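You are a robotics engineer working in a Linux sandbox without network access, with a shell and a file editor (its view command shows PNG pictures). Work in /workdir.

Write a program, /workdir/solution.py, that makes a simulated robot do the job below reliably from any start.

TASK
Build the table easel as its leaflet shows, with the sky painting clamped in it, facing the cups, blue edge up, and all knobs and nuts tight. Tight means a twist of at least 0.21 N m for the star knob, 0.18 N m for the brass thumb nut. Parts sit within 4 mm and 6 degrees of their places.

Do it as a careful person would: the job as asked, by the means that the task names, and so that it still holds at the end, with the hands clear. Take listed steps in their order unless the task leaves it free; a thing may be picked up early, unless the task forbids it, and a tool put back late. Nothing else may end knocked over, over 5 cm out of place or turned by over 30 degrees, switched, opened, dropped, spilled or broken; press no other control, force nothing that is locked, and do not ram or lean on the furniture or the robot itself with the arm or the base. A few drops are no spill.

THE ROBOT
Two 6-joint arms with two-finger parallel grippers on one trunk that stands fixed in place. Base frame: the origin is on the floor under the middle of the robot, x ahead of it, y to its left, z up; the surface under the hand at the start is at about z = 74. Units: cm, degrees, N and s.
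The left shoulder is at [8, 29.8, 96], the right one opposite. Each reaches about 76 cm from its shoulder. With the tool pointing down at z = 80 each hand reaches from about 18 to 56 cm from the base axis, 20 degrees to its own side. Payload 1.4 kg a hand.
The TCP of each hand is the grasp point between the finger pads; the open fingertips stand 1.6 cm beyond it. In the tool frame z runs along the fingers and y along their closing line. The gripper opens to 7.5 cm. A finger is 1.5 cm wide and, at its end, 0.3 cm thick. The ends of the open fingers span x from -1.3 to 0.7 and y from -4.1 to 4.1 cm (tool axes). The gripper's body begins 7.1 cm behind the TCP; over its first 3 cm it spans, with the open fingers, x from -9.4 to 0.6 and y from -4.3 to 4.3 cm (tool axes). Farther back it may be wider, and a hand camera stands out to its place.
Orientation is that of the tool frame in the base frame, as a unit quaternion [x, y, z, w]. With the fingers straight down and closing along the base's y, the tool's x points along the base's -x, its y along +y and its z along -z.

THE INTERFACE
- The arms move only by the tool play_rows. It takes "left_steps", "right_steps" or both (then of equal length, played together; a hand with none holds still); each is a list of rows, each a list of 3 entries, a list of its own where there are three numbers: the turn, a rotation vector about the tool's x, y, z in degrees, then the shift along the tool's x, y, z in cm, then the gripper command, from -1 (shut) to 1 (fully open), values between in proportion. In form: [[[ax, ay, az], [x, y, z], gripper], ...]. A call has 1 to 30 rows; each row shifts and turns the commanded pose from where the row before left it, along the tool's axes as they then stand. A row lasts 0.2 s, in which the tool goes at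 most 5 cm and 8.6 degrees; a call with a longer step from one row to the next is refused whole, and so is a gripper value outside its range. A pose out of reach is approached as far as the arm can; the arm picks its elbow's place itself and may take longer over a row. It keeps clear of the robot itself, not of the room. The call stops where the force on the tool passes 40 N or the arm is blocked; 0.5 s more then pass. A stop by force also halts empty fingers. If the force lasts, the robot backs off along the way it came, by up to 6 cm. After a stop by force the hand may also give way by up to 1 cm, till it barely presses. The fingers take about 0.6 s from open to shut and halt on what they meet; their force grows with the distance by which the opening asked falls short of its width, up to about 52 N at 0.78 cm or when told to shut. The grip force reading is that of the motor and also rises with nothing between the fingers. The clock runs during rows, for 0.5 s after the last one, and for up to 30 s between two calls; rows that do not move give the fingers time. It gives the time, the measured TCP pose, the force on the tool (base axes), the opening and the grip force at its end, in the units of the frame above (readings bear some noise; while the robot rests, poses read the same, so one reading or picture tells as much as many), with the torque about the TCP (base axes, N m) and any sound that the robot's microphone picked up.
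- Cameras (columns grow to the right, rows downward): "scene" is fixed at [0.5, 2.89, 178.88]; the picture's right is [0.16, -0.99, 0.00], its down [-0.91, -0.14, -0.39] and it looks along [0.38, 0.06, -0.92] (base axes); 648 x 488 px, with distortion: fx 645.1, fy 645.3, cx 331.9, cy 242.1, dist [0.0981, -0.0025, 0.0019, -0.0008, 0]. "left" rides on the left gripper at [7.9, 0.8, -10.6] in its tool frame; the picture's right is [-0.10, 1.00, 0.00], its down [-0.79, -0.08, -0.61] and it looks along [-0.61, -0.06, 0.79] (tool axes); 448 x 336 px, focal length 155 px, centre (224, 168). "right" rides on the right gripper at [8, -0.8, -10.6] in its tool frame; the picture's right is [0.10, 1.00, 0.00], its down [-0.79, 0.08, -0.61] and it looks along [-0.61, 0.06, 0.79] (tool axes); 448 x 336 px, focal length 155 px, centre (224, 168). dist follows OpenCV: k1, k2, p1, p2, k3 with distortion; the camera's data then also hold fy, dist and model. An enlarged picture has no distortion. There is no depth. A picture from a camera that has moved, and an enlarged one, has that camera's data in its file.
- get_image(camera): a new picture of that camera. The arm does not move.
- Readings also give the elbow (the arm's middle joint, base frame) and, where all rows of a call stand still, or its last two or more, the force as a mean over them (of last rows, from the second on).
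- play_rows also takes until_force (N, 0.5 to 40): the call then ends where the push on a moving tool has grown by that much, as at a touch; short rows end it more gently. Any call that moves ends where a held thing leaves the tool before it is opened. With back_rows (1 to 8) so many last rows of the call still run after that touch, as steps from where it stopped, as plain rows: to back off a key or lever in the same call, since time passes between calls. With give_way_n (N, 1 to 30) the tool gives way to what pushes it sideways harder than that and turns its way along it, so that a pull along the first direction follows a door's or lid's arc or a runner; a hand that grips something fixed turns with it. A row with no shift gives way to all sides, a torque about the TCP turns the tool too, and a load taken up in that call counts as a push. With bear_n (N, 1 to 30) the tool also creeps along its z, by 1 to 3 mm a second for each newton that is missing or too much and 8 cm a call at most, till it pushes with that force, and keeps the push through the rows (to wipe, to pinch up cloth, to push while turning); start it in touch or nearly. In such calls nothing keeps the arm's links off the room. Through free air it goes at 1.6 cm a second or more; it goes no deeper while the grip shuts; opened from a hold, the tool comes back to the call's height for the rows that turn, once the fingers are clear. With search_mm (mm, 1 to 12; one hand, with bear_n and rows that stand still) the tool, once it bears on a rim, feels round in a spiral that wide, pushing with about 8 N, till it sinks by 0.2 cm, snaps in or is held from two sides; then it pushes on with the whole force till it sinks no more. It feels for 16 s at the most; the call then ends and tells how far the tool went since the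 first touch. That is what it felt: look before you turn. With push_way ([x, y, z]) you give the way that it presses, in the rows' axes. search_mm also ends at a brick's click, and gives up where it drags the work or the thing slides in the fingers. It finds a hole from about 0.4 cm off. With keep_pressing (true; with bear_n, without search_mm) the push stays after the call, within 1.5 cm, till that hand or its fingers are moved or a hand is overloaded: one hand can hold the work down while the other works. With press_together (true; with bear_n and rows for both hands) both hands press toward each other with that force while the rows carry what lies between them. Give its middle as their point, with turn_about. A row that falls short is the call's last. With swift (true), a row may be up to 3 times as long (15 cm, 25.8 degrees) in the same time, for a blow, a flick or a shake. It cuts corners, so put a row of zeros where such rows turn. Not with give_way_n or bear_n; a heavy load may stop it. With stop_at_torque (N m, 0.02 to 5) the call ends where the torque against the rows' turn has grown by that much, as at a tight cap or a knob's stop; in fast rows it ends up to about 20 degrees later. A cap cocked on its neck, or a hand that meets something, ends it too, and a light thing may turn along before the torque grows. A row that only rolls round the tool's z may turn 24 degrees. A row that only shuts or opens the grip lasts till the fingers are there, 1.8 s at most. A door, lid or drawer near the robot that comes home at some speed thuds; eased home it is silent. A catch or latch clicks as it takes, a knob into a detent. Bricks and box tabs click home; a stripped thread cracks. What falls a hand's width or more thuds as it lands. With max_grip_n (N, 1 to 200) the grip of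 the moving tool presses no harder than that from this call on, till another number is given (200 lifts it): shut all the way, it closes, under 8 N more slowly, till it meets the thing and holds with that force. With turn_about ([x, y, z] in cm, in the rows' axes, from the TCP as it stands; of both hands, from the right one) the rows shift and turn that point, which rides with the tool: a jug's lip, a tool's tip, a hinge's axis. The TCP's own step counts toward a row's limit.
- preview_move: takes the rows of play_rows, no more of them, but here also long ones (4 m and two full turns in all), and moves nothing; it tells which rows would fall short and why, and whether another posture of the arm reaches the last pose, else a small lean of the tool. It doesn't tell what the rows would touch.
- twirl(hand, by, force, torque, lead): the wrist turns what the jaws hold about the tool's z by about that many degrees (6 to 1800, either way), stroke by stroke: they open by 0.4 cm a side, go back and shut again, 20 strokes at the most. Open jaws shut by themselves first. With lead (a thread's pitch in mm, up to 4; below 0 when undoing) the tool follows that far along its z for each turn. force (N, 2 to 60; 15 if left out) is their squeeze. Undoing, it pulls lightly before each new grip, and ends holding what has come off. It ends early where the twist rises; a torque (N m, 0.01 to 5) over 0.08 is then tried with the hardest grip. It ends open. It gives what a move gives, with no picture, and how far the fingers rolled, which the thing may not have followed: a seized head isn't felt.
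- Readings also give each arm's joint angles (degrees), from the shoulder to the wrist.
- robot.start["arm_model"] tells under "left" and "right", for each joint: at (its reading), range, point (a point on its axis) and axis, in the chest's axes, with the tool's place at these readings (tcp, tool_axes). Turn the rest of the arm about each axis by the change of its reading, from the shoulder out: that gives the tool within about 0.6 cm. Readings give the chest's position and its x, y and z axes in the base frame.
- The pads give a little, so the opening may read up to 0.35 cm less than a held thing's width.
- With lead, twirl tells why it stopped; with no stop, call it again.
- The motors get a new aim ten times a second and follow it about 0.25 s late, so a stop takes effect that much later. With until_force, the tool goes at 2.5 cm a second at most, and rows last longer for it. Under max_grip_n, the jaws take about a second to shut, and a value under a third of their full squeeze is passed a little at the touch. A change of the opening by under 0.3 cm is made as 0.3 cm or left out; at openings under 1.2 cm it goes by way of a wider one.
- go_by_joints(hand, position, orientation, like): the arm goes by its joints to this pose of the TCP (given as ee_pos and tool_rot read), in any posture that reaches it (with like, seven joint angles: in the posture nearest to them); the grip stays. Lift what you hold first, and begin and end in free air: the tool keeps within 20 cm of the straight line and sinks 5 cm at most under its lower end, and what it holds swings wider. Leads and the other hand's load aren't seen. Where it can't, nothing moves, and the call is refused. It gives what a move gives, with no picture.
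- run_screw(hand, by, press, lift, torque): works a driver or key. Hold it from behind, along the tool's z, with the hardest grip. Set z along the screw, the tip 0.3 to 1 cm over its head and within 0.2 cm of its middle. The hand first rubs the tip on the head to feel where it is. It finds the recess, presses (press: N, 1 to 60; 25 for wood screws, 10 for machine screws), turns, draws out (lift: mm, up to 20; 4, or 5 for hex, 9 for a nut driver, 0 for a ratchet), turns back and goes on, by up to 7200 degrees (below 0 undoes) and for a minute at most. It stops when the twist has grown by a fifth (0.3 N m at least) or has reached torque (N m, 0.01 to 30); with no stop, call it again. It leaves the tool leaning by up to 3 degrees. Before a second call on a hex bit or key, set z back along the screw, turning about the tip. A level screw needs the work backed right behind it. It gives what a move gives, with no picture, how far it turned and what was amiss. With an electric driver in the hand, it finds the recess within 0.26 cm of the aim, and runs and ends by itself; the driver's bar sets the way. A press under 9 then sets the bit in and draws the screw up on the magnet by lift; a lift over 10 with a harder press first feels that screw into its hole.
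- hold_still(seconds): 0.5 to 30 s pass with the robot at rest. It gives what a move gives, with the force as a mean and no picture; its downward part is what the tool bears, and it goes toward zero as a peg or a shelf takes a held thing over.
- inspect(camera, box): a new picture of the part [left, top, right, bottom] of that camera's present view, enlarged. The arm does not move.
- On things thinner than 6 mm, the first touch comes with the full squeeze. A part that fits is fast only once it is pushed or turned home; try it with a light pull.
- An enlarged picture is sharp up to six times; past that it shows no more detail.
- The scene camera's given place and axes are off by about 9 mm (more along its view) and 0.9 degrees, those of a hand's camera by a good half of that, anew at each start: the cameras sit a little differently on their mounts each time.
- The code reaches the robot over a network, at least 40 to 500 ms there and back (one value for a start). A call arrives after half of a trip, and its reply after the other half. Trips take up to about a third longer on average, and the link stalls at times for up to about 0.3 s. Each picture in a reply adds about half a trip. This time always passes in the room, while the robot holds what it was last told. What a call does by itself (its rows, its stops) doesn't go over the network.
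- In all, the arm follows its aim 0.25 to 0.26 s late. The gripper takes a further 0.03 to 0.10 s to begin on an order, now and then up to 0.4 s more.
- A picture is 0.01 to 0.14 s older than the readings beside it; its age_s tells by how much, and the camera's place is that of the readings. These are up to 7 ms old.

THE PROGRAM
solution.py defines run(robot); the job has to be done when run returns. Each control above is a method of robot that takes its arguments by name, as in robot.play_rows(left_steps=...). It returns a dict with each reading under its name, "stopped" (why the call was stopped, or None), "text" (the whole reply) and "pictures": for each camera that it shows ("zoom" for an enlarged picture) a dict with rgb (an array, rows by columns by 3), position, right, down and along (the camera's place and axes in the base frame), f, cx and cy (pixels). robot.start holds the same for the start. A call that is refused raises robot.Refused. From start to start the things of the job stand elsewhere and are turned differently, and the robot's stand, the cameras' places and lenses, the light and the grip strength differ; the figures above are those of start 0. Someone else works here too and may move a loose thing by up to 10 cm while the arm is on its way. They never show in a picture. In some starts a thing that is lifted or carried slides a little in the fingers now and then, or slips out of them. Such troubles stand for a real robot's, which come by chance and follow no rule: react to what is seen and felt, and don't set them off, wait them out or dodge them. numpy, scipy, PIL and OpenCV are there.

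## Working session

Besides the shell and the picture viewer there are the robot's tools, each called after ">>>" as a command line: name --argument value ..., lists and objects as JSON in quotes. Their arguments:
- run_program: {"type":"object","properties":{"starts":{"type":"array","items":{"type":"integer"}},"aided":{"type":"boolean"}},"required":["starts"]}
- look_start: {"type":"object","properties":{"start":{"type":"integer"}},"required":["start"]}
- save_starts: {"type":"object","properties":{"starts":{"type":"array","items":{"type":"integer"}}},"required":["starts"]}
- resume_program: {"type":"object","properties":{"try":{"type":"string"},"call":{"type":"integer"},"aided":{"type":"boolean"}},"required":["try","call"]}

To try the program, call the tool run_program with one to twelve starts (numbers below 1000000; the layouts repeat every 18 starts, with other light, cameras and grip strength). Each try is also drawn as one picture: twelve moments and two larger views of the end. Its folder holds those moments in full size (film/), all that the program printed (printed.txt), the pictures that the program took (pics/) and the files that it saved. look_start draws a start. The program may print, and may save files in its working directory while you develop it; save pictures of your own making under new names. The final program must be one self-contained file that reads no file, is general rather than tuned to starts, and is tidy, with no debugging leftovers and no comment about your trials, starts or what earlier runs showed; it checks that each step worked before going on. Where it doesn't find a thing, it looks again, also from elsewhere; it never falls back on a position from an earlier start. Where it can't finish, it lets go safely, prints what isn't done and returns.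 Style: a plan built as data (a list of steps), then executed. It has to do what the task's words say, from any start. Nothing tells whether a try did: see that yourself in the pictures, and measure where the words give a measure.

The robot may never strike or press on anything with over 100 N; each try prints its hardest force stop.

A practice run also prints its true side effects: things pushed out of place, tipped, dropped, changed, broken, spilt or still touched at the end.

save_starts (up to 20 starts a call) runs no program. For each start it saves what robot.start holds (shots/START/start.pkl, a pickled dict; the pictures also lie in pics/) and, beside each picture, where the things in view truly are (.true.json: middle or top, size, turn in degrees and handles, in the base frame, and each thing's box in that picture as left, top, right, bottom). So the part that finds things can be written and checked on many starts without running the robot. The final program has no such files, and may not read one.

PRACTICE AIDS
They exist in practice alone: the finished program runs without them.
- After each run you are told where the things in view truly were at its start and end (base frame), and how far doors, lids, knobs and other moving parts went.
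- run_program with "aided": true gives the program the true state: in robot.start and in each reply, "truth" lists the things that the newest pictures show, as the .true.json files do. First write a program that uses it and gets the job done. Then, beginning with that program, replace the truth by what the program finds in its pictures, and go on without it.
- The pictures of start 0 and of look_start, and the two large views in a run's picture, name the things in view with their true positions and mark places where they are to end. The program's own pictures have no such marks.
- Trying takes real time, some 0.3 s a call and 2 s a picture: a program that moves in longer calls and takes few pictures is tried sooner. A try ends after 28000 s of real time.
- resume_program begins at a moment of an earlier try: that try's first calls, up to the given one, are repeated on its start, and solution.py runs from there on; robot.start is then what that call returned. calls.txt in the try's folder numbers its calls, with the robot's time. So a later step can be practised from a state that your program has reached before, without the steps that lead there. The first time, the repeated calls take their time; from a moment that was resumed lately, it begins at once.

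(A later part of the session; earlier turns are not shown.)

```bash
cd /workdir && cat src/h_shop.py src/j_grasp.py
```

```text
# ---------------------------------------------------------------- the robot and what it knows

class Trouble(Exception):
    """A step did not go as it should."""


class Lost(Trouble):
    """A thing is not where it should be."""

    def __init__(self, body):
        super().__init__("the %s is not where it was" % body.kind)
        self.body = body


TREMOR = np.array([0.45, 0.45, 0.55, 0.7, 0.7, 0.7])
LYING = play((0, 0, 1), (1, 1, 0))
IN_HAND = play((0.6, 1.5, 0.6), (0.15, 0.06, 0.15))


def read_pose(reply, side):
    return pose(Rotation.from_quat(reply[side + "_tool_rot"]).as_matrix(), reply[side + "_ee_pos"])


def row(A, B, grip):
    step = untwist(inv(A) @ B)
    return [np.degrees(step[:3]).round(4).tolist(), step[3:].round(4).tolist(), grip]


def pooled(shares):
    """The support of some bodies taken together; where they are out of sight, nothing speaks against them."""
    each = np.array(list(shares.values()))
    return (each[:, 0] @ each[:, 1] + 4) / (each[:, 1].sum() + 4)


def is_small(part):
    return np.ptp(part.shape.corners, axis=0).max() < 6


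def reach_of(body, margin=0.6):
    """The corners of a box round the body."""
    lo, hi = body.bounds()
    return box_corners(lo - margin, hi + margin)


def paced(poses, cm, degrees):
    """Rows' poses along a finely given way, with a gentle start and end."""
    lengths = np.cumsum([0] + [max(far / cm, angle / degrees, 1e-6) for far, angle in map(gap_between, poses, poses[1:])])
    n = math.ceil(lengths[-1] + 2) if lengths[-1] > 1 else 1
    speeds = np.minimum(np.minimum(np.arange(n) + 1, n - np.arange(n)) / 3, 1)
    marks = np.interp(np.cumsum(speeds) / speeds.sum() * lengths[-1], lengths, np.arange(len(poses)))
    return [blend(poses[k], poses[k + 1], m - k) for m in marks for k in [min(int(m), len(poses) - 2)]]


class Shop:
    """Moves the arms, takes pictures and keeps the model of the table in step with them."""

    def __init__(self, robot):
        start = robot.start
        self.robot, self.rng, self.doubt = robot, np.random.default_rng(0), Doubt()
        self.things, self.fixtures, self.taken_from = [], [Body("robot", STAND, np.eye(4))], {}
        self.lenses, self.scene = start["pictures"], Body("camera", None, np.eye(4))
        self.arms = [Arm(side, inv(read_pose(start, side)) @ picture_pose(self.lenses[side])) for side in SIDE]
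        self.distrust()
        self.read(start)
        for arm in self.arms:
            arm.aim = arm.reading

    def distrust(self):
        """Forget what has been learnt about the errors of the arms and cameras."""
        self.scene.local, self.fixtures[0].local = picture_pose(self.lenses["scene"]), np.eye(4)
        self.doubt.reset(self.scene, play(0.7, 0.8))
        self.doubt.reset(self.fixtures[0], play((0, 0, 0.3), (0.4, 0.2, 0.1)))
        for arm in self.arms:
            arm.camera.local, arm.errors[:] = arm.mount, 0
            self.doubt.reset(arm, np.eye(ERRORS))
            self.doubt.reset(arm.camera, play(0.35, 0.4))

    def read(self, reply):
        for arm in self.arms:
            far, angle = gap_between(arm.reading, read_pose(reply, arm.side))
            arm.reading, arm.gap = read_pose(reply, arm.side), reply[arm.side + "_finger_gap"]
            self.doubt.fade(arm, math.exp(-far / 25 - angle / 50 - (0.06 if far > 0.03 else 0)))
            arm.update()
        self.reply = reply
        return reply

    def other(self, arm):
        return self.arms[1 - self.arms.index(arm)]

    def obstacles(self, arm, but=()):
        things = [thing for thing in self.things if arm.load not in thing.chain() and thing not in but]
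        return things + self.fixtures + self.other(arm).bodies()

    # -- moving

    def play(self, arm, aims, **options):
        """Play rows through these commanded poses; tells why they stopped, if they did."""
        longest = np.array([4.9, 8.4]) * (3 if options.get("swift") else 1)
        aims = [blend(A, B, (k + 1) / n) for A, B in zip([arm.aim] + aims, aims)
                for n in [1 + int(max(gap_between(A, B) / longest))] for k in range(n)]
        for k in range(0, len(aims), 30):
            some = aims[k:k + 30]
            rows = [row(A, B, arm.grip) for A, B in zip([arm.aim] + some, some)]
            reply = self.read(self.robot.play_rows(**{arm.side + "_steps": rows}, **options))
            arm.aim = arm.reading if reply["stopped"] else some[-1]
            note("play", arm.side, len(rows), options, reply)
            if arm.load and arm.grip == -1 and arm.gap < arm.grasp.width - 0.8:
                part, arm.load = arm.load, None
                raise Lost(self.fallen(part))
            if reply["stopped"]:
                return reply["stopped"]
        return None

    def fallen(self, part):
        """A part has left the fingers or its seat: till it is found, it is taken to be back in its place or on the table below."""
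        part.attach(None)
        back = np.linalg.norm((part.local - self.taken_from[part])[:2, 3]) < 2.5
        part.local = self.taken_from[part] if back else shift(z=TABLE - part.bounds()[0][2]) @ part.local
        self.doubt.reset(part, LYING)
        return part

    def reading_for(self, arm, T):
        q = arm.joints_for(T)
        if slack(q) < -0.5:
            raise Trouble("a pose is out of the %s arm's reach" % arm.side)
        return forward(arm.side, q)

    def glide(self, arm, T, cm=1.0, degrees=4.0, **options):
        """Move the tool straight to T."""
        way = [arm.aim] + line_of(arm.aim, self.reading_for(arm, T), 50, 50)
        return self.play(arm, paced(way, cm, degrees), **options)

    def shaken(self, arm, aims, sizes):
        """The aims with a tremor of the joints laid over them, which undoes their friction."""
        return [forward(arm.side, inverse(arm.side, aim) + (-1) ** k * size * TREMOR) for k, (aim, size) in enumerate(zip(aims, sizes))]

    def settle(self, arm, T, cm=1.0, close=0.07, lag=2.0):
        """Move the tool straight to T through free air, and make up for what it falls short, unless that is over the lag."""
        start = arm.aim
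        for trust in (1.0, 0.7, 0.6):
            goal = self.reading_for(arm, T)
            aims = paced([arm.aim, goal], cm, 4.0) + self.shaken(arm, [goal] * 9, np.linspace(1, 0, 9))
            if self.play(arm, aims) or gap_between(arm.aim, arm.reading)[0] > lag:
                self.play(arm, paced([arm.aim, start], cm, 4.0))
                raise Trouble("the %s hand was stopped" % arm.side)
            arm.aim = blend(arm.aim, arm.reading, trust)
            far, angle = gap_between(arm.tool.T, T)
            if far < close and angle < 6 * close:
                return
        if far > 0.5:
            raise Trouble("the %s hand falls short" % arm.side)

    def way_to(self, arm, T):
        goal = inverse(arm.side, self.reading_for(arm, T))
        return next(filter(None, (find_way(arm, goal, self.obstacles(arm), self.rng, margin) for margin in (1.8, 1.1))), None)

    def travel(self, arm, T, way=None):
        """Bring the tool to T round all that is in the way."""
        way = way or self.way_to(arm, T)
        if way is None:
            raise Trouble("there is no free way for the %s arm" % arm.side)
        arm.aim, arm.watching, arm.travelled, aims = arm.reading, False, True, []
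        for a, b in zip(way, way[1:]):
            poses = [forward(arm.side, q) for q in [a] + between(a, b, 1.5)]
            aims += paced(poses, *((3.5, 7.5) if arm.load is None else (2.5, 6.0)))
        if self.play(arm, aims) or gap_between(arm.reading, arm.aim)[0] > 3:
            raise Trouble("the %s arm was held up on its way" % arm.side)

    def open(self, arm, gap):
        arm.grip = float(np.clip(gap / 3.75 - 1, -1, 1))
        self.play(arm, [arm.aim])

    def shut(self, arm, force):
        arm.grip = -1.0
        self.play(arm, [arm.aim], max_grip_n=force)

    # -- looking

    def shoot(self, arm=None, around=None):
        """A picture of an arm's camera or of the scene camera; an enlarged one of the points around, if given."""
        name, camera = (arm.side, arm.camera) if arm else ("scene", self.scene)
        if around is None:
            return View(self.robot.get_image(camera=name)["pictures"][name], camera)
        lens = self.lenses[name]
        size = np.array(lens["rgb"].shape[1::-1])
        Q = apply(inv(camera.T), around)
        U = np.clip(Q[:, :2] / np.maximum(Q[:, 2:], 1) * lens["f"] + (lens["cx"], lens["cy"]), 0, size)
        half = size / 2 * np.clip(((np.ptp(U, axis=0) + 16) / size).max(), 0.22, 1)
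        middle = np.clip((U.min(0) + U.max(0)) / 2, half, size - half)
        box = np.r_[middle - half, middle + half].round().astype(int).tolist()
        return View(self.robot.inspect(camera=name, box=box)["pictures"]["zoom"], camera)

    def screens(self):
        return self.things + self.fixtures[:1] + [body for arm in self.arms for body in arm.bodies()]

    def supports(self, views, bodies, across=False):
        """For each body, the share of its visible edge that the views confirm, and how many points that is."""
        screens, shares = self.screens(), {}
        for body in bodies:
            each = np.array([view.support(body, screens, across) for view in views])
            shares[body] = (each[:, 0] @ each[:, 1] / max(1, each[:, 1].sum()), int(each[:, 1].sum()))
        return shares

    def study(self, views, marks):
        """Bring the model into line with what these pictures show of the marks. Returns the supports of those in view."""
        arms = [arm for arm in self.arms if any(view.camera is arm.camera for view in views)]
        screens = self.screens()
        targets = [mark for mark in marks if any(len(view.visible(mark, screens)[0]) >= 8 for view in views)]
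        for attempt in range(2):
            nodes = {node for body in targets + [view.camera for view in views] for node in body.chain()}
            bodies = [key for key in self.doubt.spans if key in nodes]
            free, gain = self.doubt.freedom(bodies, [arm for arm in self.arms if arm in arms or arm.tool in nodes])
            before = {body: body.local for body in free}
            a, spread = fit(views, targets, free, screens, rng=self.rng)
            if attempt == 0:
                shares = self.supports(views, targets)
            for body, local in before.items():
                body.local = local
            good = [body for body in targets if shares[body][0] > 0.4]
            if len(good) == len(targets) or attempt == 1:
                self.doubt.accept(gain, a, spread)
            if len(good) in (0, len(targets)):
                break
            targets = good
        for view in views:
            view.charts = {}
        note("study", views, shares, self)
        return shares

    def confirmed(self, views, body):
        """The support of a body; for a long one, that of its cross edges where this is less, as when it has slid."""
        share = self.supports(views, [body])[body]
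        cross = share if is_small(body) else self.supports(views, [body], True)[body]
        return min((part * count + 4) / (count + 4) for part, count in (share, cross))

    def look(self, arm, around=None, needed=None, whole=True, afar=None):
        """Study the hand's view, and the parts of it and of a second camera's that show the points around and afar.

        The needed thing and the load are sought more widely where they don't show. Returns the pictures."""
        def seek(body, doubt, support, gain):
            before, mark = support(), self.doubt.mark()
            if before < 0.55:
                self.doubt.widen(body, doubt)
                self.study(views, marks)
                if support() < before + gain:
                    self.doubt.rewind(mark)
                note("seek", body.kind, before, support())

        def showing(body):
            return pooled(self.supports(views, [thing for thing in self.things if body in thing.chain()]))

        for thing in self.things:
            if thing.parent is None:
                self.doubt.widen(thing, LYING * (0.1, 0.03, 0.03))
        self.doubt.widen(self.scene, play(0.02, 0.03))
        carried, arm.travelled = arm.load and arm.travelled, False
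        if carried:
            self.doubt.widen(arm.load, IN_HAND)
        views = [self.shoot(arm)] if whole else []
        second = self.other(arm) if self.other(arm).watching else None
        views += [self.shoot(camera, P) for camera, P in ((arm, around), (second, afar)) if P is not None]
        marks = self.things + arm.fingers * (arm.load is None)
        shares = self.study(views, marks)
        if needed and afar is None and not any(needed in body.chain() for body in shares):
            views.append(self.shoot(None, reach_of(needed, 6)))
            self.study(views, marks)
        if needed:
            seek(needed, LYING * (5, 1.2, 1.2), lambda: showing(needed), 0.03)
        if arm.load:
            seek(arm.load, 4 * IN_HAND, lambda: self.confirmed(views, arm.load) if carried else showing(arm.load), 0.15)
        if needed and showing(needed) < 0.45:
            raise Lost(needed)
        return views


# ---------------------------------------------------------------- choosing how to hold a part

class Grasp:
    """The tool in a part's axes, the part's width between the pads, the opening to come with, and a cost."""

    def __init__(self, pose, width, opening, cost):
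        self.pose, self.width, self.opening, self.cost = pose, width, opening, cost


def pinch(point, pitch, level, depth=0.7):
    """The tool with the point between its pads, depth beyond the TCP, raised or lowered till the fingers reach the level."""
    G = tool_at(point, 0, pitch) @ shift(-0.1, 0, -depth)
    return shift(z=level - apply(G, FINGERS[1].corners)[:, 2].min()) @ G


def across(width, opening, places, level, pitches, extra=0):
    """Grasps across a part that lies along x, from both of its ends' sides; the first place and pitch are the best."""
    return [Grasp(turn(Z, yaw) @ pinch((x, 0, 0), pitch, level), width, opening,
                  extra + abs(x - places[0]) / 4 + abs(pitch - pitches[0]) / 30)
            for yaw in (0, 180) for x in places for pitch in pitches]


def about(width, opening, level, pitches, extra=0):
    """Grasps of a round part; the first pitch is the best."""
    return [Grasp(pinch((0, 0, 0), pitch, level), width, opening, extra + abs(pitch - pitches[0]) / 20) for pitch in pitches]


def moved(T, grasps):
    return [Grasp(T @ g.pose, g.width, g.opening, g.cost) for g in grasps]


def turns(step):
    return np.array([turn(Z, angle) for angle in range(0, 360, step)])


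ROUND, TWO_WAYS, ONE_WAY = turns(15), turns(180), turns(360)
LAID = turn(X, 90) @ turn(Z, 90)
BY_SOCKET = [Grasp(shift(x=k * 8.97) @ turn(Z, 90) @ pinch((0.02, 0, 0), pitch, BEAM - 0.8 - pitch / 60, 1.4), 6.07, 7.5, 3 - pitch / 5)
             for k in (-1, 1) for pitch in (-10, -14, -18, -24)]
Handling = collections.namedtuple("Handling", "turns squeeze grasps")
HANDLING = {
    "base": Handling(ONE_WAY, 200, moved(shift(0, STUD_Y, BOARD), across(4, 5.6, (0,), 0.6, (0, 15, -15, 30)))),
    "beam": Handling(TWO_WAYS, 200, across(4, 5.0, (0,), 1.4, (0, 15, 30, -15))[:4] + BY_SOCKET),
    "knob": Handling(ROUND, 200, about(3.05, 4.4, 0.25, (0, 15, 30, 45, -15))),
    "upright": Handling(TWO_WAYS, 200, [Grasp(LAID @ pinch((z, 0, 0), pitch, -0.55), 1.8, 2.6, abs(z - 9) / 3 + abs(pitch + 20) / 15)
                                       for z in (9, 11, 13) for pitch in (-30, -20, -12, 0)]),
    "peg": Handling(ROUND, 200, about(1.4, 2.8, 3.05, (-30, -42, -20, -10, 0, 15, 30, 45))
                    + moved(LAID @ turn(Z, 180), across(1.4, 2.8, (-3.9,), -0.5, (46, 35, 20, 0, -20), 4)[:5])),
    "ledge": Handling(ONE_WAY, 200, across(5.6, 6.8, (-8.9,), 0.2, (47, 43, 51)) + across(5.6, 6.8, (0, -4), 0.3, (0, 20, -20))),
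    "painting": Handling(ONE_WAY, 200, across(1.8, 3.4, (0, -4), 11.2, (20, 32, 45)) + across(1.8, 3.4, (-7.5,), 11.0, (45, 60, 75), 2)),
    "clamp": Handling(ONE_WAY, 200, across(5.8, 7.0, (0, -3, -5.5, 3), 0.3, (15, 0, 30, 45))),
    "rail": Handling(TWO_WAYS, 200, across(2.4, 3.8, (0, -2.5, 2.5, -5, 5), 0.2, (15, 0, 30, 45))[:20]),
    "nut": Handling(ROUND, 200, about(2.6, 4.0, 0.3, (25, 35, 45, 12, 0, -15))),
    "cup": Handling(ROUND, 25, about(4.2, 5.8, 1.6, (30, 42, 50, 15, 0, -15, -30))),
}
NUDGE, YIELDING = 0.9, ("beam", "upright", "ledge", "clamp", "rail", "knob", "nut", "cup")
LIFT = np.array([shift(z=height) for height in (4.5, 2, 0)])


def over(part, height):
    """The offset from which a hand comes down on a part: at a slant, close to the robot's stand."""
    return shift(0.3 * height * (part.bounds()[0][0] < FRONT + 1.5), 0, height)


def overhang(part):
    """How far a part has to slide out from under the stand before it can be lifted."""
    return max(0.0, FRONT + 0.6 - part.bounds()[0][0])


class Option(collections.namedtuple("Option", "cost arm grasp pose")):
    """A part at a pose, held by an arm with a grasp."""

    def room(self, obstacles):
        qs = [self.arm.joints_for(lift @ self.pose @ self.grasp.pose, 1) for lift in LIFT[::2]]
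        return self.arm.room(qs, self.grasp.opening, obstacles, floor=0, own=False)


def strain(arm, tools):
    """How hard runs of tool poses (along the last axis but two) are on the arm; infinite where it can't do them."""
    q = inverse(arm.side, tools)
    lens = (tools @ arm.camera.local[:, 3])[..., :3]
    barred = (STAND.distance(lens.reshape(-1, 3)).reshape(lens.shape[:-1]) < 1.5) | (lens[..., 2] < TABLE + 1.2)
    least = np.where(barred, -1, slack(q)).min(-1)
    return np.where(least < 0, np.inf, np.maximum(0, 30 - least) ** 2 / 120 + np.abs(q[..., -1, 4:]) @ (1 / 90, 1 / 200))


def ease(arm, held, kind, poses, offsets):
    """The cost of this grasp for each of the part's poses and each of its like turns, obstacles aside."""
    tools = offsets @ (poses[..., None, :, :] @ HANDLING[kind].turns @ held.pose)[..., None, :, :]
    lowest = tools[..., 2, :] @ np.array([(x, y, z, 1) for x, _, z in TIPS for y in both(held.opening / 2)]).T
    return np.where(lowest.min((-1, -2)) < TABLE - 0.1, np.inf, strain(arm, tools))


def only_nudges(arm, qs, gap, obstacles):
    """Whether the fingertips go free, so that their sloping backs at most edge a loose part aside."""
    firm = [body for body in obstacles if body.parent or body.kind not in YIELDING]
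    tips = np.vstack([cloud[cloud[:, 2] > 0.8] + (0, way * gap / 2, 0) for way, cloud in FINGER_CLOUDS.items()])
    tips = np.vstack([apply(arm.tool_of(links(arm.side, q)), tips) for q in qs])
    return clearance(tips, obstacles, floor=0) > 0.15 and arm.room(qs, gap, firm, floor=TABLE - 0.6) > 0


def screened(eye, point, obstacles):
    """Whether a part hides what lies round the point from the eye."""
    point = point + 1.2 * unit(eye - point)
    near = [body for body in obstacles if body.kind in HANDLING and np.linalg.norm(body.T[:3, 3] - point) < 25]
    return any(body.shape.hides(apply(inv(body.T), eye), apply(inv(body.T), [point]), -0.3)[0] for body in near)


def best_turn(arm, held, kind, T, offsets, obstacles):
    """The best of the like turns of a part at T for this grasp, with the hand going through the offsets."""
    best, costs = Option(math.inf, arm, held, None), ease(arm, held, kind, T, offsets)
    for k in np.argsort(costs):
        if costs[k] >= best.cost:
            break
        qs = [arm.joints_for(offset @ T @ HANDLING[kind].turns[k] @ held.pose, 1) for offset in offsets]
        if slack(np.array(qs)).min() < 2:
            continue
        room = arm.room(qs[-1:], held.opening, obstacles, floor=TABLE - 0.6)
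        if room > -NUDGE:
            room = min(room, arm.room(qs[:-1], held.opening, obstacles, floor=TABLE - 0.6))
        cost = costs[k] + 4 * max(0, 0.7 - room)
        if cost < best.cost and HANDLING[kind].turns is ROUND:
            eye = (offsets[-2] @ T @ ROUND[k] @ held.pose @ arm.camera.local)[:3, 3]
            cost += 6 * screened(eye, apply(T, (0, 0, SHAPES[kind].corners[:, 2].max())), obstacles)
        if cost < best.cost and (room > 0 or room > -NUDGE and only_nudges(arm, qs, held.opening, obstacles)):
            best = Option(cost, arm, held, T @ HANDLING[kind].turns[k])
    return best


def options(arms, kind, T, offsets, obstacles):
    """For each arm and grasp that can serve, the best way to hold a part at T."""
    found = (best_turn(arm, held, kind, T, offsets, obstacles) for arm in arms for held in HANDLING[kind].grasps)
    return {(option.arm, option.grasp): option for option in found if option.pose is not None}


def best_pair(picks, puts):
    """The cost, pick and put of the best grasp that serves at both ends."""
    pairs = [(picks[key].cost + puts[key].cost + key[1].cost, picks[key], puts[key]) for key in picks if key in puts]
    return min(pairs, key=lambda pair: pair[0], default=(math.inf, None, None))


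FINGERTIP = Grasp(np.eye(4), 0, 0, 0)
TIPS = np.array([(0.68, 0, 1.55), (-0.35, 0, 1.4)])
TOUCHES = np.array([tool_at((0, 0, 0), yaw, pitch) @ turn(Z, roll) for yaw in range(-90, 91, 15)
                    for pitch in (-52, -40, -25, -12, 0, 20, 40, 52, 60, 70) for roll in (0, -60, 60, -90, 90)])


def hover(T, normal):
    return shift(*(1.5 * normal)) @ T @ shift(z=-2)


def best_touch(arms, points, normal, moves, obstacles, part=None, dent=0.4):
    """The option for setting shut fingertips on one of these points and going through the moves, denting no part deeper."""
    tips = TIPS @ TOUCHES[:, :3, :3].transpose(0, 2, 1)
    tips = tips[np.arange(len(tips)), (tips @ normal).argmin(1)]
    tools = np.array([shift(*(point - tip)) @ R for point in points for R, tip in zip(TOUCHES, tips)])
    slants = np.degrees(np.arccos(np.clip(-tools[:, :3, 2] @ normal, -1, 1)))
    runs = np.stack([hover(tools, normal)] + [shift(*move) @ tools for move in moves] + [hover(shift(*moves[-1]) @ tools, normal)], 1)
    costs = np.array([strain(arm, runs) + np.where(slants < 66, slants / 15, np.inf) for arm in arms])
    for i, k in np.argwhere(np.isfinite(costs))[np.argsort(costs[np.isfinite(costs)])][:300]:
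        arm = arms[i]
        qs = np.array([arm.joints_for(T, 1) for T in runs[k]])
        if slack(qs).min() > 1.5 and arm.room(qs, 0, obstacles) > 0.2:
            if part is None or arm.room([arm.joints_for(shift(*(dent * normal)) @ tools[k])], 0, [part]) > 0:
                return Option(costs[i, k], arm, FINGERTIP, tools[k])
    return None
```

```bash
cd /workdir && cat src/k_carry.py
```

```text
# ---------------------------------------------------------------- picking up, carrying and putting down

RELAY = {kind: 11.0 for kind in HANDLING} | {"peg": 15.0, "painting": 20.0}
HOOK, MIDWAY, ARMS_LENGTH, MARGINS = 0.45, 40.0, 64.5, (2.2, 1.0)
LAYINGS = {kind: [turn(Z, yaw) @ REST[kind] for yaw in range(0, 360 // len(handling.turns), 15)] for kind, handling in HANDLING.items()}
LAYINGS["upright"] = [turn(Z, yaw) @ REST["upright"] for yaw in range(0, 360, 15)]
LAYINGS["peg"] += [turn(Z, yaw) @ STANCES["peg"][1][1] for yaw in range(0, 360, 45)]
FIRM = Body("table", None, np.eye(4))
APRON = Shape().box(both(14), (-10, 8), (0, 30))


def close_up(part):
    """What to enlarge when looking at a part: nothing for a big one."""
    return reach_of(part) if is_small(part) else None


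def ghost(kind, T):
    """A part where it is yet to come."""
    return Body(kind, SHAPES[kind], T, FIRM)


def any_hold(arms, kind):
    return {(arm, held): Option(0.0, arm, held, None) for arm in arms for held in HANDLING[kind].grasps}


class Carrier(Scout):
    """Moves the parts about on the table."""

    def __init__(self, robot):
        super().__init__(robot)
        self.misses = collections.Counter()

    def fixed_things(self, but=()):
        return [thing for thing in self.things if thing not in but and thing.chain()[-1].kind != "tool"] + self.fixtures

    def loose(self, kind):
        return [thing for thing in self.things if thing.kind == kind and thing.parent is None]

    def picks(self, part, obstacles):
        """The ways to take hold of a part, or the one way in which it is held."""
        for arm in self.arms:
            if arm.load is part:
                return {(arm, arm.grasp): Option(0.0, arm, arm.grasp, None)}
        obstacles = [body for body in obstacles if part not in body.chain()]
        slide = [shift(overhang(part), 0, height) for height in (4.5, 0.4) if overhang(part)]
        if slide and clearance(apply(slide[1] @ part.T, part.shape.cloud(1.0)), [body for body in obstacles if body.kind in HANDLING], floor=0) < 0.3:
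            return {}
        found = options(self.arms, part.kind, part.T, np.array(slide + [over(part, lift[2, 3]) for lift in LIFT]), obstacles)
        return {key: option._replace(cost=option.cost + 2.5 * self.misses[part, key] ** 2) for key, option in found.items()}

    def free_spots(self, part, poses, obstacles, margin):
        """Which of the poses keep the part on the table and leave the margin between it and the obstacles."""
        P = ((poses[:, None, :3, :3] @ part.shape.cloud(2.0)[:, :, None])[..., 0] + poses[:, None, :3, 3]).reshape(-1, 3)
        return ((distances(P, obstacles) > margin) & self.clutter.bears(P)).reshape(len(poses), -1).all(1)

    def plan_relay(self, part, puts, now, then, spared=(), stand=None, margin=MARGINS[0]):
        """The cost, pick and put of a move on the table after which the part can be taken with a grasp of puts.

        It is to be out of the way of the spared options, and of the easel where that stands or is to stand."""
        now, then = ([body for body in bodies if body is not part] for bodies in (now, then))
        picks, best = self.picks(part, now), (math.inf, None, None)
        if not picks or not puts:
            return best
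        spots = np.array([on_table(x, y, 0) @ T for x in range(21, 58, 3) for y in range(-39, 52, 3) for T in LAYINGS[part.kind]])
        eases = {key: key[1].cost + ease(*key, part.kind, spots, LIFT[::2]).min(1) for key in {**picks, **puts}}
        gives, takes = (np.array([option.cost + eases[key] for key, option in found.items()]) for found in (picks, puts))
        costs = gives.min(0) + takes.min(0) + np.linalg.norm(spots[:, :3, 3] - part.T[:3, 3], axis=1) / 40
        order = np.argsort(costs)[:np.isfinite(costs).sum()]
        if len(order):
            apron = Body("room", APRON, self.base.T if stand is None else stand)
            order = order[self.free_spots(part, spots[order], list({*now, *then, apron}), margin)]
        order = (k for k in order[:600] if all(option.room([ghost(part.kind, spots[k])]) > 1.5 for option in spared))
        for k in itertools.islice(order, 80):
            if costs[k] > best[0] - 1:
                break
            give, take = list(picks)[gives[:, k].argmin()], list(puts)[takes[:, k].argmin()]
            put = best_turn(*give, part.kind, spots[k], LIFT, now)
            cost = picks[give].cost + give[1].cost + put.cost + puts[take].cost + take[1].cost
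            if cost < best[0]:
                best = min(best, (cost + best_turn(*take, part.kind, spots[k], LIFT, then).cost, picks[give], put), key=lambda item: item[0])
        return best

    def clasp(self, arm, part, held):
        self.shut(arm, HANDLING[part.kind].squeeze)
        if abs(arm.gap - held.width + 0.1) > 0.45:
            self.open(arm, held.opening)
            self.withdraw(arm)
            raise Trouble("the fingers did not close on the %s" % part.kind)
        self.taken_from[part] = part.T
        part.parent, part.local, arm.load, arm.grasp = arm.tool, inv(held.pose), part, held
        self.doubt.reset(part, IN_HAND)

    def release(self, arm, parent, T, doubt):
        part = arm.load
        self.open(arm, min(arm.grasp.opening, arm.grasp.width + 1.3))
        arm.load, part.parent = None, parent
        part.place(T)
        self.doubt.reset(part, doubt)

    def withdraw(self, arm, far=4.0):
        """Draw the open hand off along the freest line."""
        T, best = arm.tool.T, (-math.inf, None)
        for way in (Z, -T[:3, 2], unit(Z - T[:3, 2]), -unit(T[:3, 2] * (1, 1, 0))):
            qs = np.array([arm.joints_for(shift(*(way * d)) @ T, 1) for d in np.linspace(0, far, 5)[1:]])
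            if slack(qs).min() > 0:
                rooms = [arm.room([q], arm.gap, self.obstacles(arm), floor=TABLE - 1) for q in qs]
                best = max(best, (min(rooms) + 0.2 * rooms[-1], tuple(way)))
        if best[1] is None or self.glide(arm, shift(*(far * np.array(best[1]))) @ T):
            raise Trouble("the %s hand can't draw back" % arm.side)

    def draw_off(self, arm, gap):
        """Draw the hand back till its fingers could go to this gap and meet nothing."""
        for _ in range(3):
            if min(arm.room([arm.q], width, self.obstacles(arm)) for width in np.linspace(arm.gap, gap, 4)) < 0.7:
                self.withdraw(arm, 2.5)

    def spread(self, arm, gap):
        """Make an arm ready for work, with the fingers set to this gap."""
        self.draw_off(arm, gap)
        self.park(self.other(arm))
        before = arm.gap
        self.open(arm, gap)
        if abs(arm.gap - gap) > 0.5:
            self.open(arm, before)
            self.withdraw(arm)
            raise Trouble("something is in the %s fingers' way" % arm.side)

    def close_in(self, arm, goal, look, close, looks=2):
        """Bring the tool to the pose that goal() tells, till a look confirms it."""
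        for _ in range(looks):
            self.settle(arm, goal(), close=close)
            look()
            far, angle = gap_between(arm.tool.T, goal())
            note("align", fmt(inv(goal()) @ arm.tool.T))
            if far < close and angle < 6 * close:
                return
        self.settle(arm, goal(), close=close)

    def eye_up(self, arm, part):
        """Look at a part that is to be picked up; one that seems to have been moved is to be sought properly."""
        before = part.T
        views = self.look(arm, close_up(part), part, afar=box_corners(*both(7, arm.tool.T[:3, 3])) if self.other(arm).watching else None)
        if gap_between(before, part.T)[0] > 1.2 or not (is_small(part) or part in self.unmoved or self.confirmed(views, part) > 0.62):
            raise Lost(part)

    def pick(self, part, option):
        arm, held = option.arm, option.grasp
        if arm.load is part:
            return
        G = inv(part.T) @ option.pose @ held.pose
        try:
            self.spread(arm, held.opening)
            self.travel(arm, over(part, LIFT[0, 2, 3]) @ part.T @ G)
            if overhang(part) and (part.T @ G)[0, 3] < FRONT + 5:
                self.watch(arm, (part.T @ G)[:3, 3])
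            self.eye_up(arm, part)
            above = np.clip(part.bounds()[1][2] + 0.4 - apply(part.T @ G, TIPS)[:, 2].min(), 1.4, 3.0)
            self.close_in(arm, lambda: over(part, above) @ part.T @ G, lambda: self.eye_up(arm, part), 0.18, 1)
            self.settle(arm, part.T @ G, 0.6, *((0.9, 0.9) if held in BY_SOCKET else (0.12, 0.65)))
            slide = overhang(part)
            self.clasp(arm, part, held)
        except Trouble as trouble:
            self.misses[part, (arm, held)] += not isinstance(trouble, Lost)
            raise
        if slide:
            self.glide(arm, shift(slide + 0.2, 0, 0.4) @ arm.tool.T, 0.5)
        self.glide(arm, LIFT[0] @ arm.tool.T)
        arm.travelled = True
        self.look(arm, close_up(part))
        self.park(self.other(arm))
        note("lifted", fmt(held.pose @ part.local))

    def feed(self, arm, goal, start, end, rows, wiggle=(0, 0, 0)):
        """Carry the held part from goal(start) to goal(end), trembling, and wiggled along its x and y and about its z."""
        steps = np.arange(1, rows + 1)
        sizes = np.minimum(1, np.minimum(steps, rows - steps) / 3)
        asides = wiggle * sizes[:, None] * np.sin(steps[:, None] * np.pi / (3, 7, 4))
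        aims = [self.reading_for(arm, goal(start + (end - start) * min(1, k / (rows - 2))) @ shift(x, y) @ turn(Z, yaw) @ inv(arm.load.local))
                for k, (x, y, yaw) in zip(steps, asides)]
        return self.play(arm, self.shaken(arm, aims, 0.8 * sizes))

    def put_down(self, arm, T):
        part = arm.load
        self.travel(arm, LIFT[0] @ T @ inv(part.local))
        self.close_in(arm, lambda: shift(z=1.0) @ T @ inv(part.local), lambda: self.look(arm, close_up(part)), 0.25)
        self.feed(arm, lambda height: shift(z=height) @ T, 1.0, -0.15, 8)
        self.release(arm, None, T, LYING * (1.5, 0.3, 0.3))
        self.withdraw(arm)
        self.look(arm, close_up(part), part)

    def shift_part(self, part, pick, put):
        note("shift", part.kind, pick.arm.side, HANDLING[part.kind].grasps.index(pick.grasp), fmt(put.pose))
        self.pick(part, pick)
        self.put_down(pick.arm, put.pose)

    def plan_stow(self, part, spared, stand=None, puts=None):
        """The pick and put that take a part out of the way, to where it can be picked up again: for the puts, if it may be."""
        things = self.fixed_things()
        for wish, margin in itertools.product((puts, any_hold(self.arms, part.kind)), MARGINS):
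            _, pick, put = self.plan_relay(part, wish, things, things, spared, stand, margin)
            if pick:
                break
        return pick, put

    def make_way(self, part, wish, site):
        """Stow, off the site, one of the fewest loose parts without which wish(obstacles) has options; tells whether it did."""
        def cheapest(but):
            return sorted(filter(None, wish(self.fixed_things(but + [part]))), key=lambda option: option.cost)[:2]

        blockers = [thing for thing in self.things if thing.parent is None and thing not in (part, self.base)]
        found = cheapest(blockers)
        if not found:
            return False
        for other in sorted(blockers, key=lambda thing: -np.linalg.norm((thing.T - part.T)[:3, 3])):
            fewer = [thing for thing in blockers if thing is not other]
            still = cheapest(fewer)
            if still:
                blockers, found = fewer, still
        for other in blockers:
            pick, put = self.plan_stow(other, found, site)
            if pick:
                self.shift_part(other, pick, put)
                return True
        return False

    def touch(self, part, option, normal, moves):
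        """Set shut fingertips on a part, and move them by the steps given."""
        arm, T = option.arm, option.pose
        note("touch", part.kind, arm.side, fmt(T), np.round(moves, 1).tolist())
        G, root = inv(part.T) @ T, part.chain()[-1]
        self.spread(arm, 0.0)
        self.travel(arm, hover(T, normal))
        self.look(arm, close_up(part), root)
        self.close_in(arm, lambda: shift(*(0.8 * normal)) @ part.T @ G, lambda: self.look(arm, close_up(part), root), 0.15, 1)
        T = part.T @ G
        for move in moves:
            self.glide(arm, shift(*move) @ T, 0.3)
        self.glide(arm, hover(arm.tool.T, normal))

    def plan_drag(self, part, others):
        """How a fingertip over its edge can draw a part out from the stand, or in from afar: the options in turn, and the move."""
        lo, hi = part.bounds()
        top, behind = np.r_[(lo + hi)[:2] / 2, hi[2] - HOOK], np.arange(0, 15, 0.1)
        firm = [body for body in others if body is not self.fixtures[0]]
        for way in (turn(Z, 180 * (top[0] > MIDWAY) + angle)[:3, 0] for angle in (0, 15, -15, 30, -30)):
            for far in (3.5, 4.5, 6):
                poses = np.array([shift(*(way * far * s)) @ part.T for s in (0.6, 0.9, 1.0)])
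                if self.free_spots(part, poses, firm, 0.4).all() and options(self.arms, part.kind, poses[1], LIFT, others):
                    edge = behind[part.shape.distance(apply(inv(part.T), top - behind[:, None] * way)) < 0.01].max()
                    move, points = (far + 1) * way, [top - (edge + past) * way for past in (0.8, 1.2)]
                    touch = best_touch(self.arms, points, Z, [0 * move, move], others, part, 0.1)
                    if touch:
                        return [touch, touch._replace(pose=shift(*move) @ touch.pose)], move
                    break
        return [], None

    def plan_sweep(self, part, others):
        """How the side of the held rail can sweep a small part toward a shoulder: the options in turn, and the move."""
        def remoteness(move):
            return max(ARMS_LENGTH, min(np.linalg.norm((part.T[:3, 3] + move - shoulder(arm.side))[:2]) for arm in self.arms))

        moves = sorted((turn(Z, angle)[:3, 0] * far for angle in range(80, 286, 5) for far in (5, 7, 9, 11)),
                       key=lambda move: remoteness(move) + np.linalg.norm(move) / 20)
        for bar in self.loose("rail"):
            picks, rest = self.picks(bar, others + [part]), [body for body in others if body is not bar]
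            # The map of the clutter errs on the safe side; to get a part away from it, the rail may start within its fringe.
            cramped = not self.free_spots(part, part.T[None], self.fixtures[1:], 3.4)[0]
            for start, gain in [(rest, 0.5)] + cramped * [([body for body in rest if body.kind != "clutter"], -0.5)]:
                for move, end in itertools.product([move for move in moves if remoteness(move) < remoteness(0) - gain], (-5.2, 5.2)):
                    offsets = np.array([LIFT[0], np.eye(4), shift(*(3.5 * unit(move))), shift(*(move + 0.4 * unit(move)))])
                    T = on_table(*part.T[:2, 3], math.degrees(math.atan2(move[1], move[0])) + 90)
                    T = T @ shift(end, part.shape.corners[:, 0].max() + 1.6, 0.3)
                    if (self.free_spots(part, offsets[2:] @ part.T, others, 1.5).all() and self.free_spots(bar, T[None], start, 0.4).all()
                            and self.free_spots(bar, offsets[2:] @ T, rest, 0.4).all()):
                        _, pick, put = best_pair(picks, options(self.arms, "rail", T, offsets, rest))
                        if pick:
                            return [pick, put], offsets[-1, :3, 3]
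        return [], None

    def sweep(self, part, pick, put, move):
        """Take the rail, sweep a part along with it, and lay the rail back."""
        def tool(offset):
            return shift(*offset) @ pose(put.pose[:3, :3], part.T[:3, 3] + beside) @ inv(bar.local)

        arm, bar, beside = pick.arm, self.loose("rail")[0], (put.pose - part.T)[:3, 3]
        note("sweep", part.kind, arm.side, HANDLING["rail"].grasps.index(pick.grasp), fmt(put.pose), move.round(1))
        self.pick(bar, pick)
        self.travel(arm, tool(3 * Z + 4 * unit(beside - (beside @ unit(move)) * unit(move))))
        self.look(arm, reach_of(part, 5), part)
        self.close_in(arm, lambda: tool(1.7 * Z), lambda: self.look(arm, reach_of(part, 5), part), 0.15)
        self.settle(arm, tool(0 * Z), close=0.15)
        self.glide(arm, tool(move), 0.4)
        self.glide(arm, tool(0.93 * move + 4.5 * Z))
        self.shoved(part, move)
        self.put_down(arm, pick.pose)

    def shoved(self, part, move):
        part.local = shift(*(move - 0.6 * unit(move))) @ part.local
        self.doubt.reset(part, LYING * (8, 1.0, 1.0))

    def free_up(self, part):
        """Do something for a part that no hand can pick up: move another aside, or draw it over the table. Tells whether it did."""
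        plan = self.plan_sweep if part.T[0, 3] > MIDWAY and is_small(part) else self.plan_drag
        site = on_table(*part.T[:2, 3], 90)
        steps, move = plan(part, self.fixed_things([part]))
        if not steps:
            return (self.make_way(part, lambda others: self.picks(part, others).values(), site)
                    or self.make_way(part, lambda others: plan(part, others)[0], site))
        if plan == self.plan_drag:
            self.touch(part, steps[0], Z, [0 * move, move])
            self.shoved(part, move)
        else:
            self.sweep(part, *steps, move)
        self.find_again(part)
        return True
```

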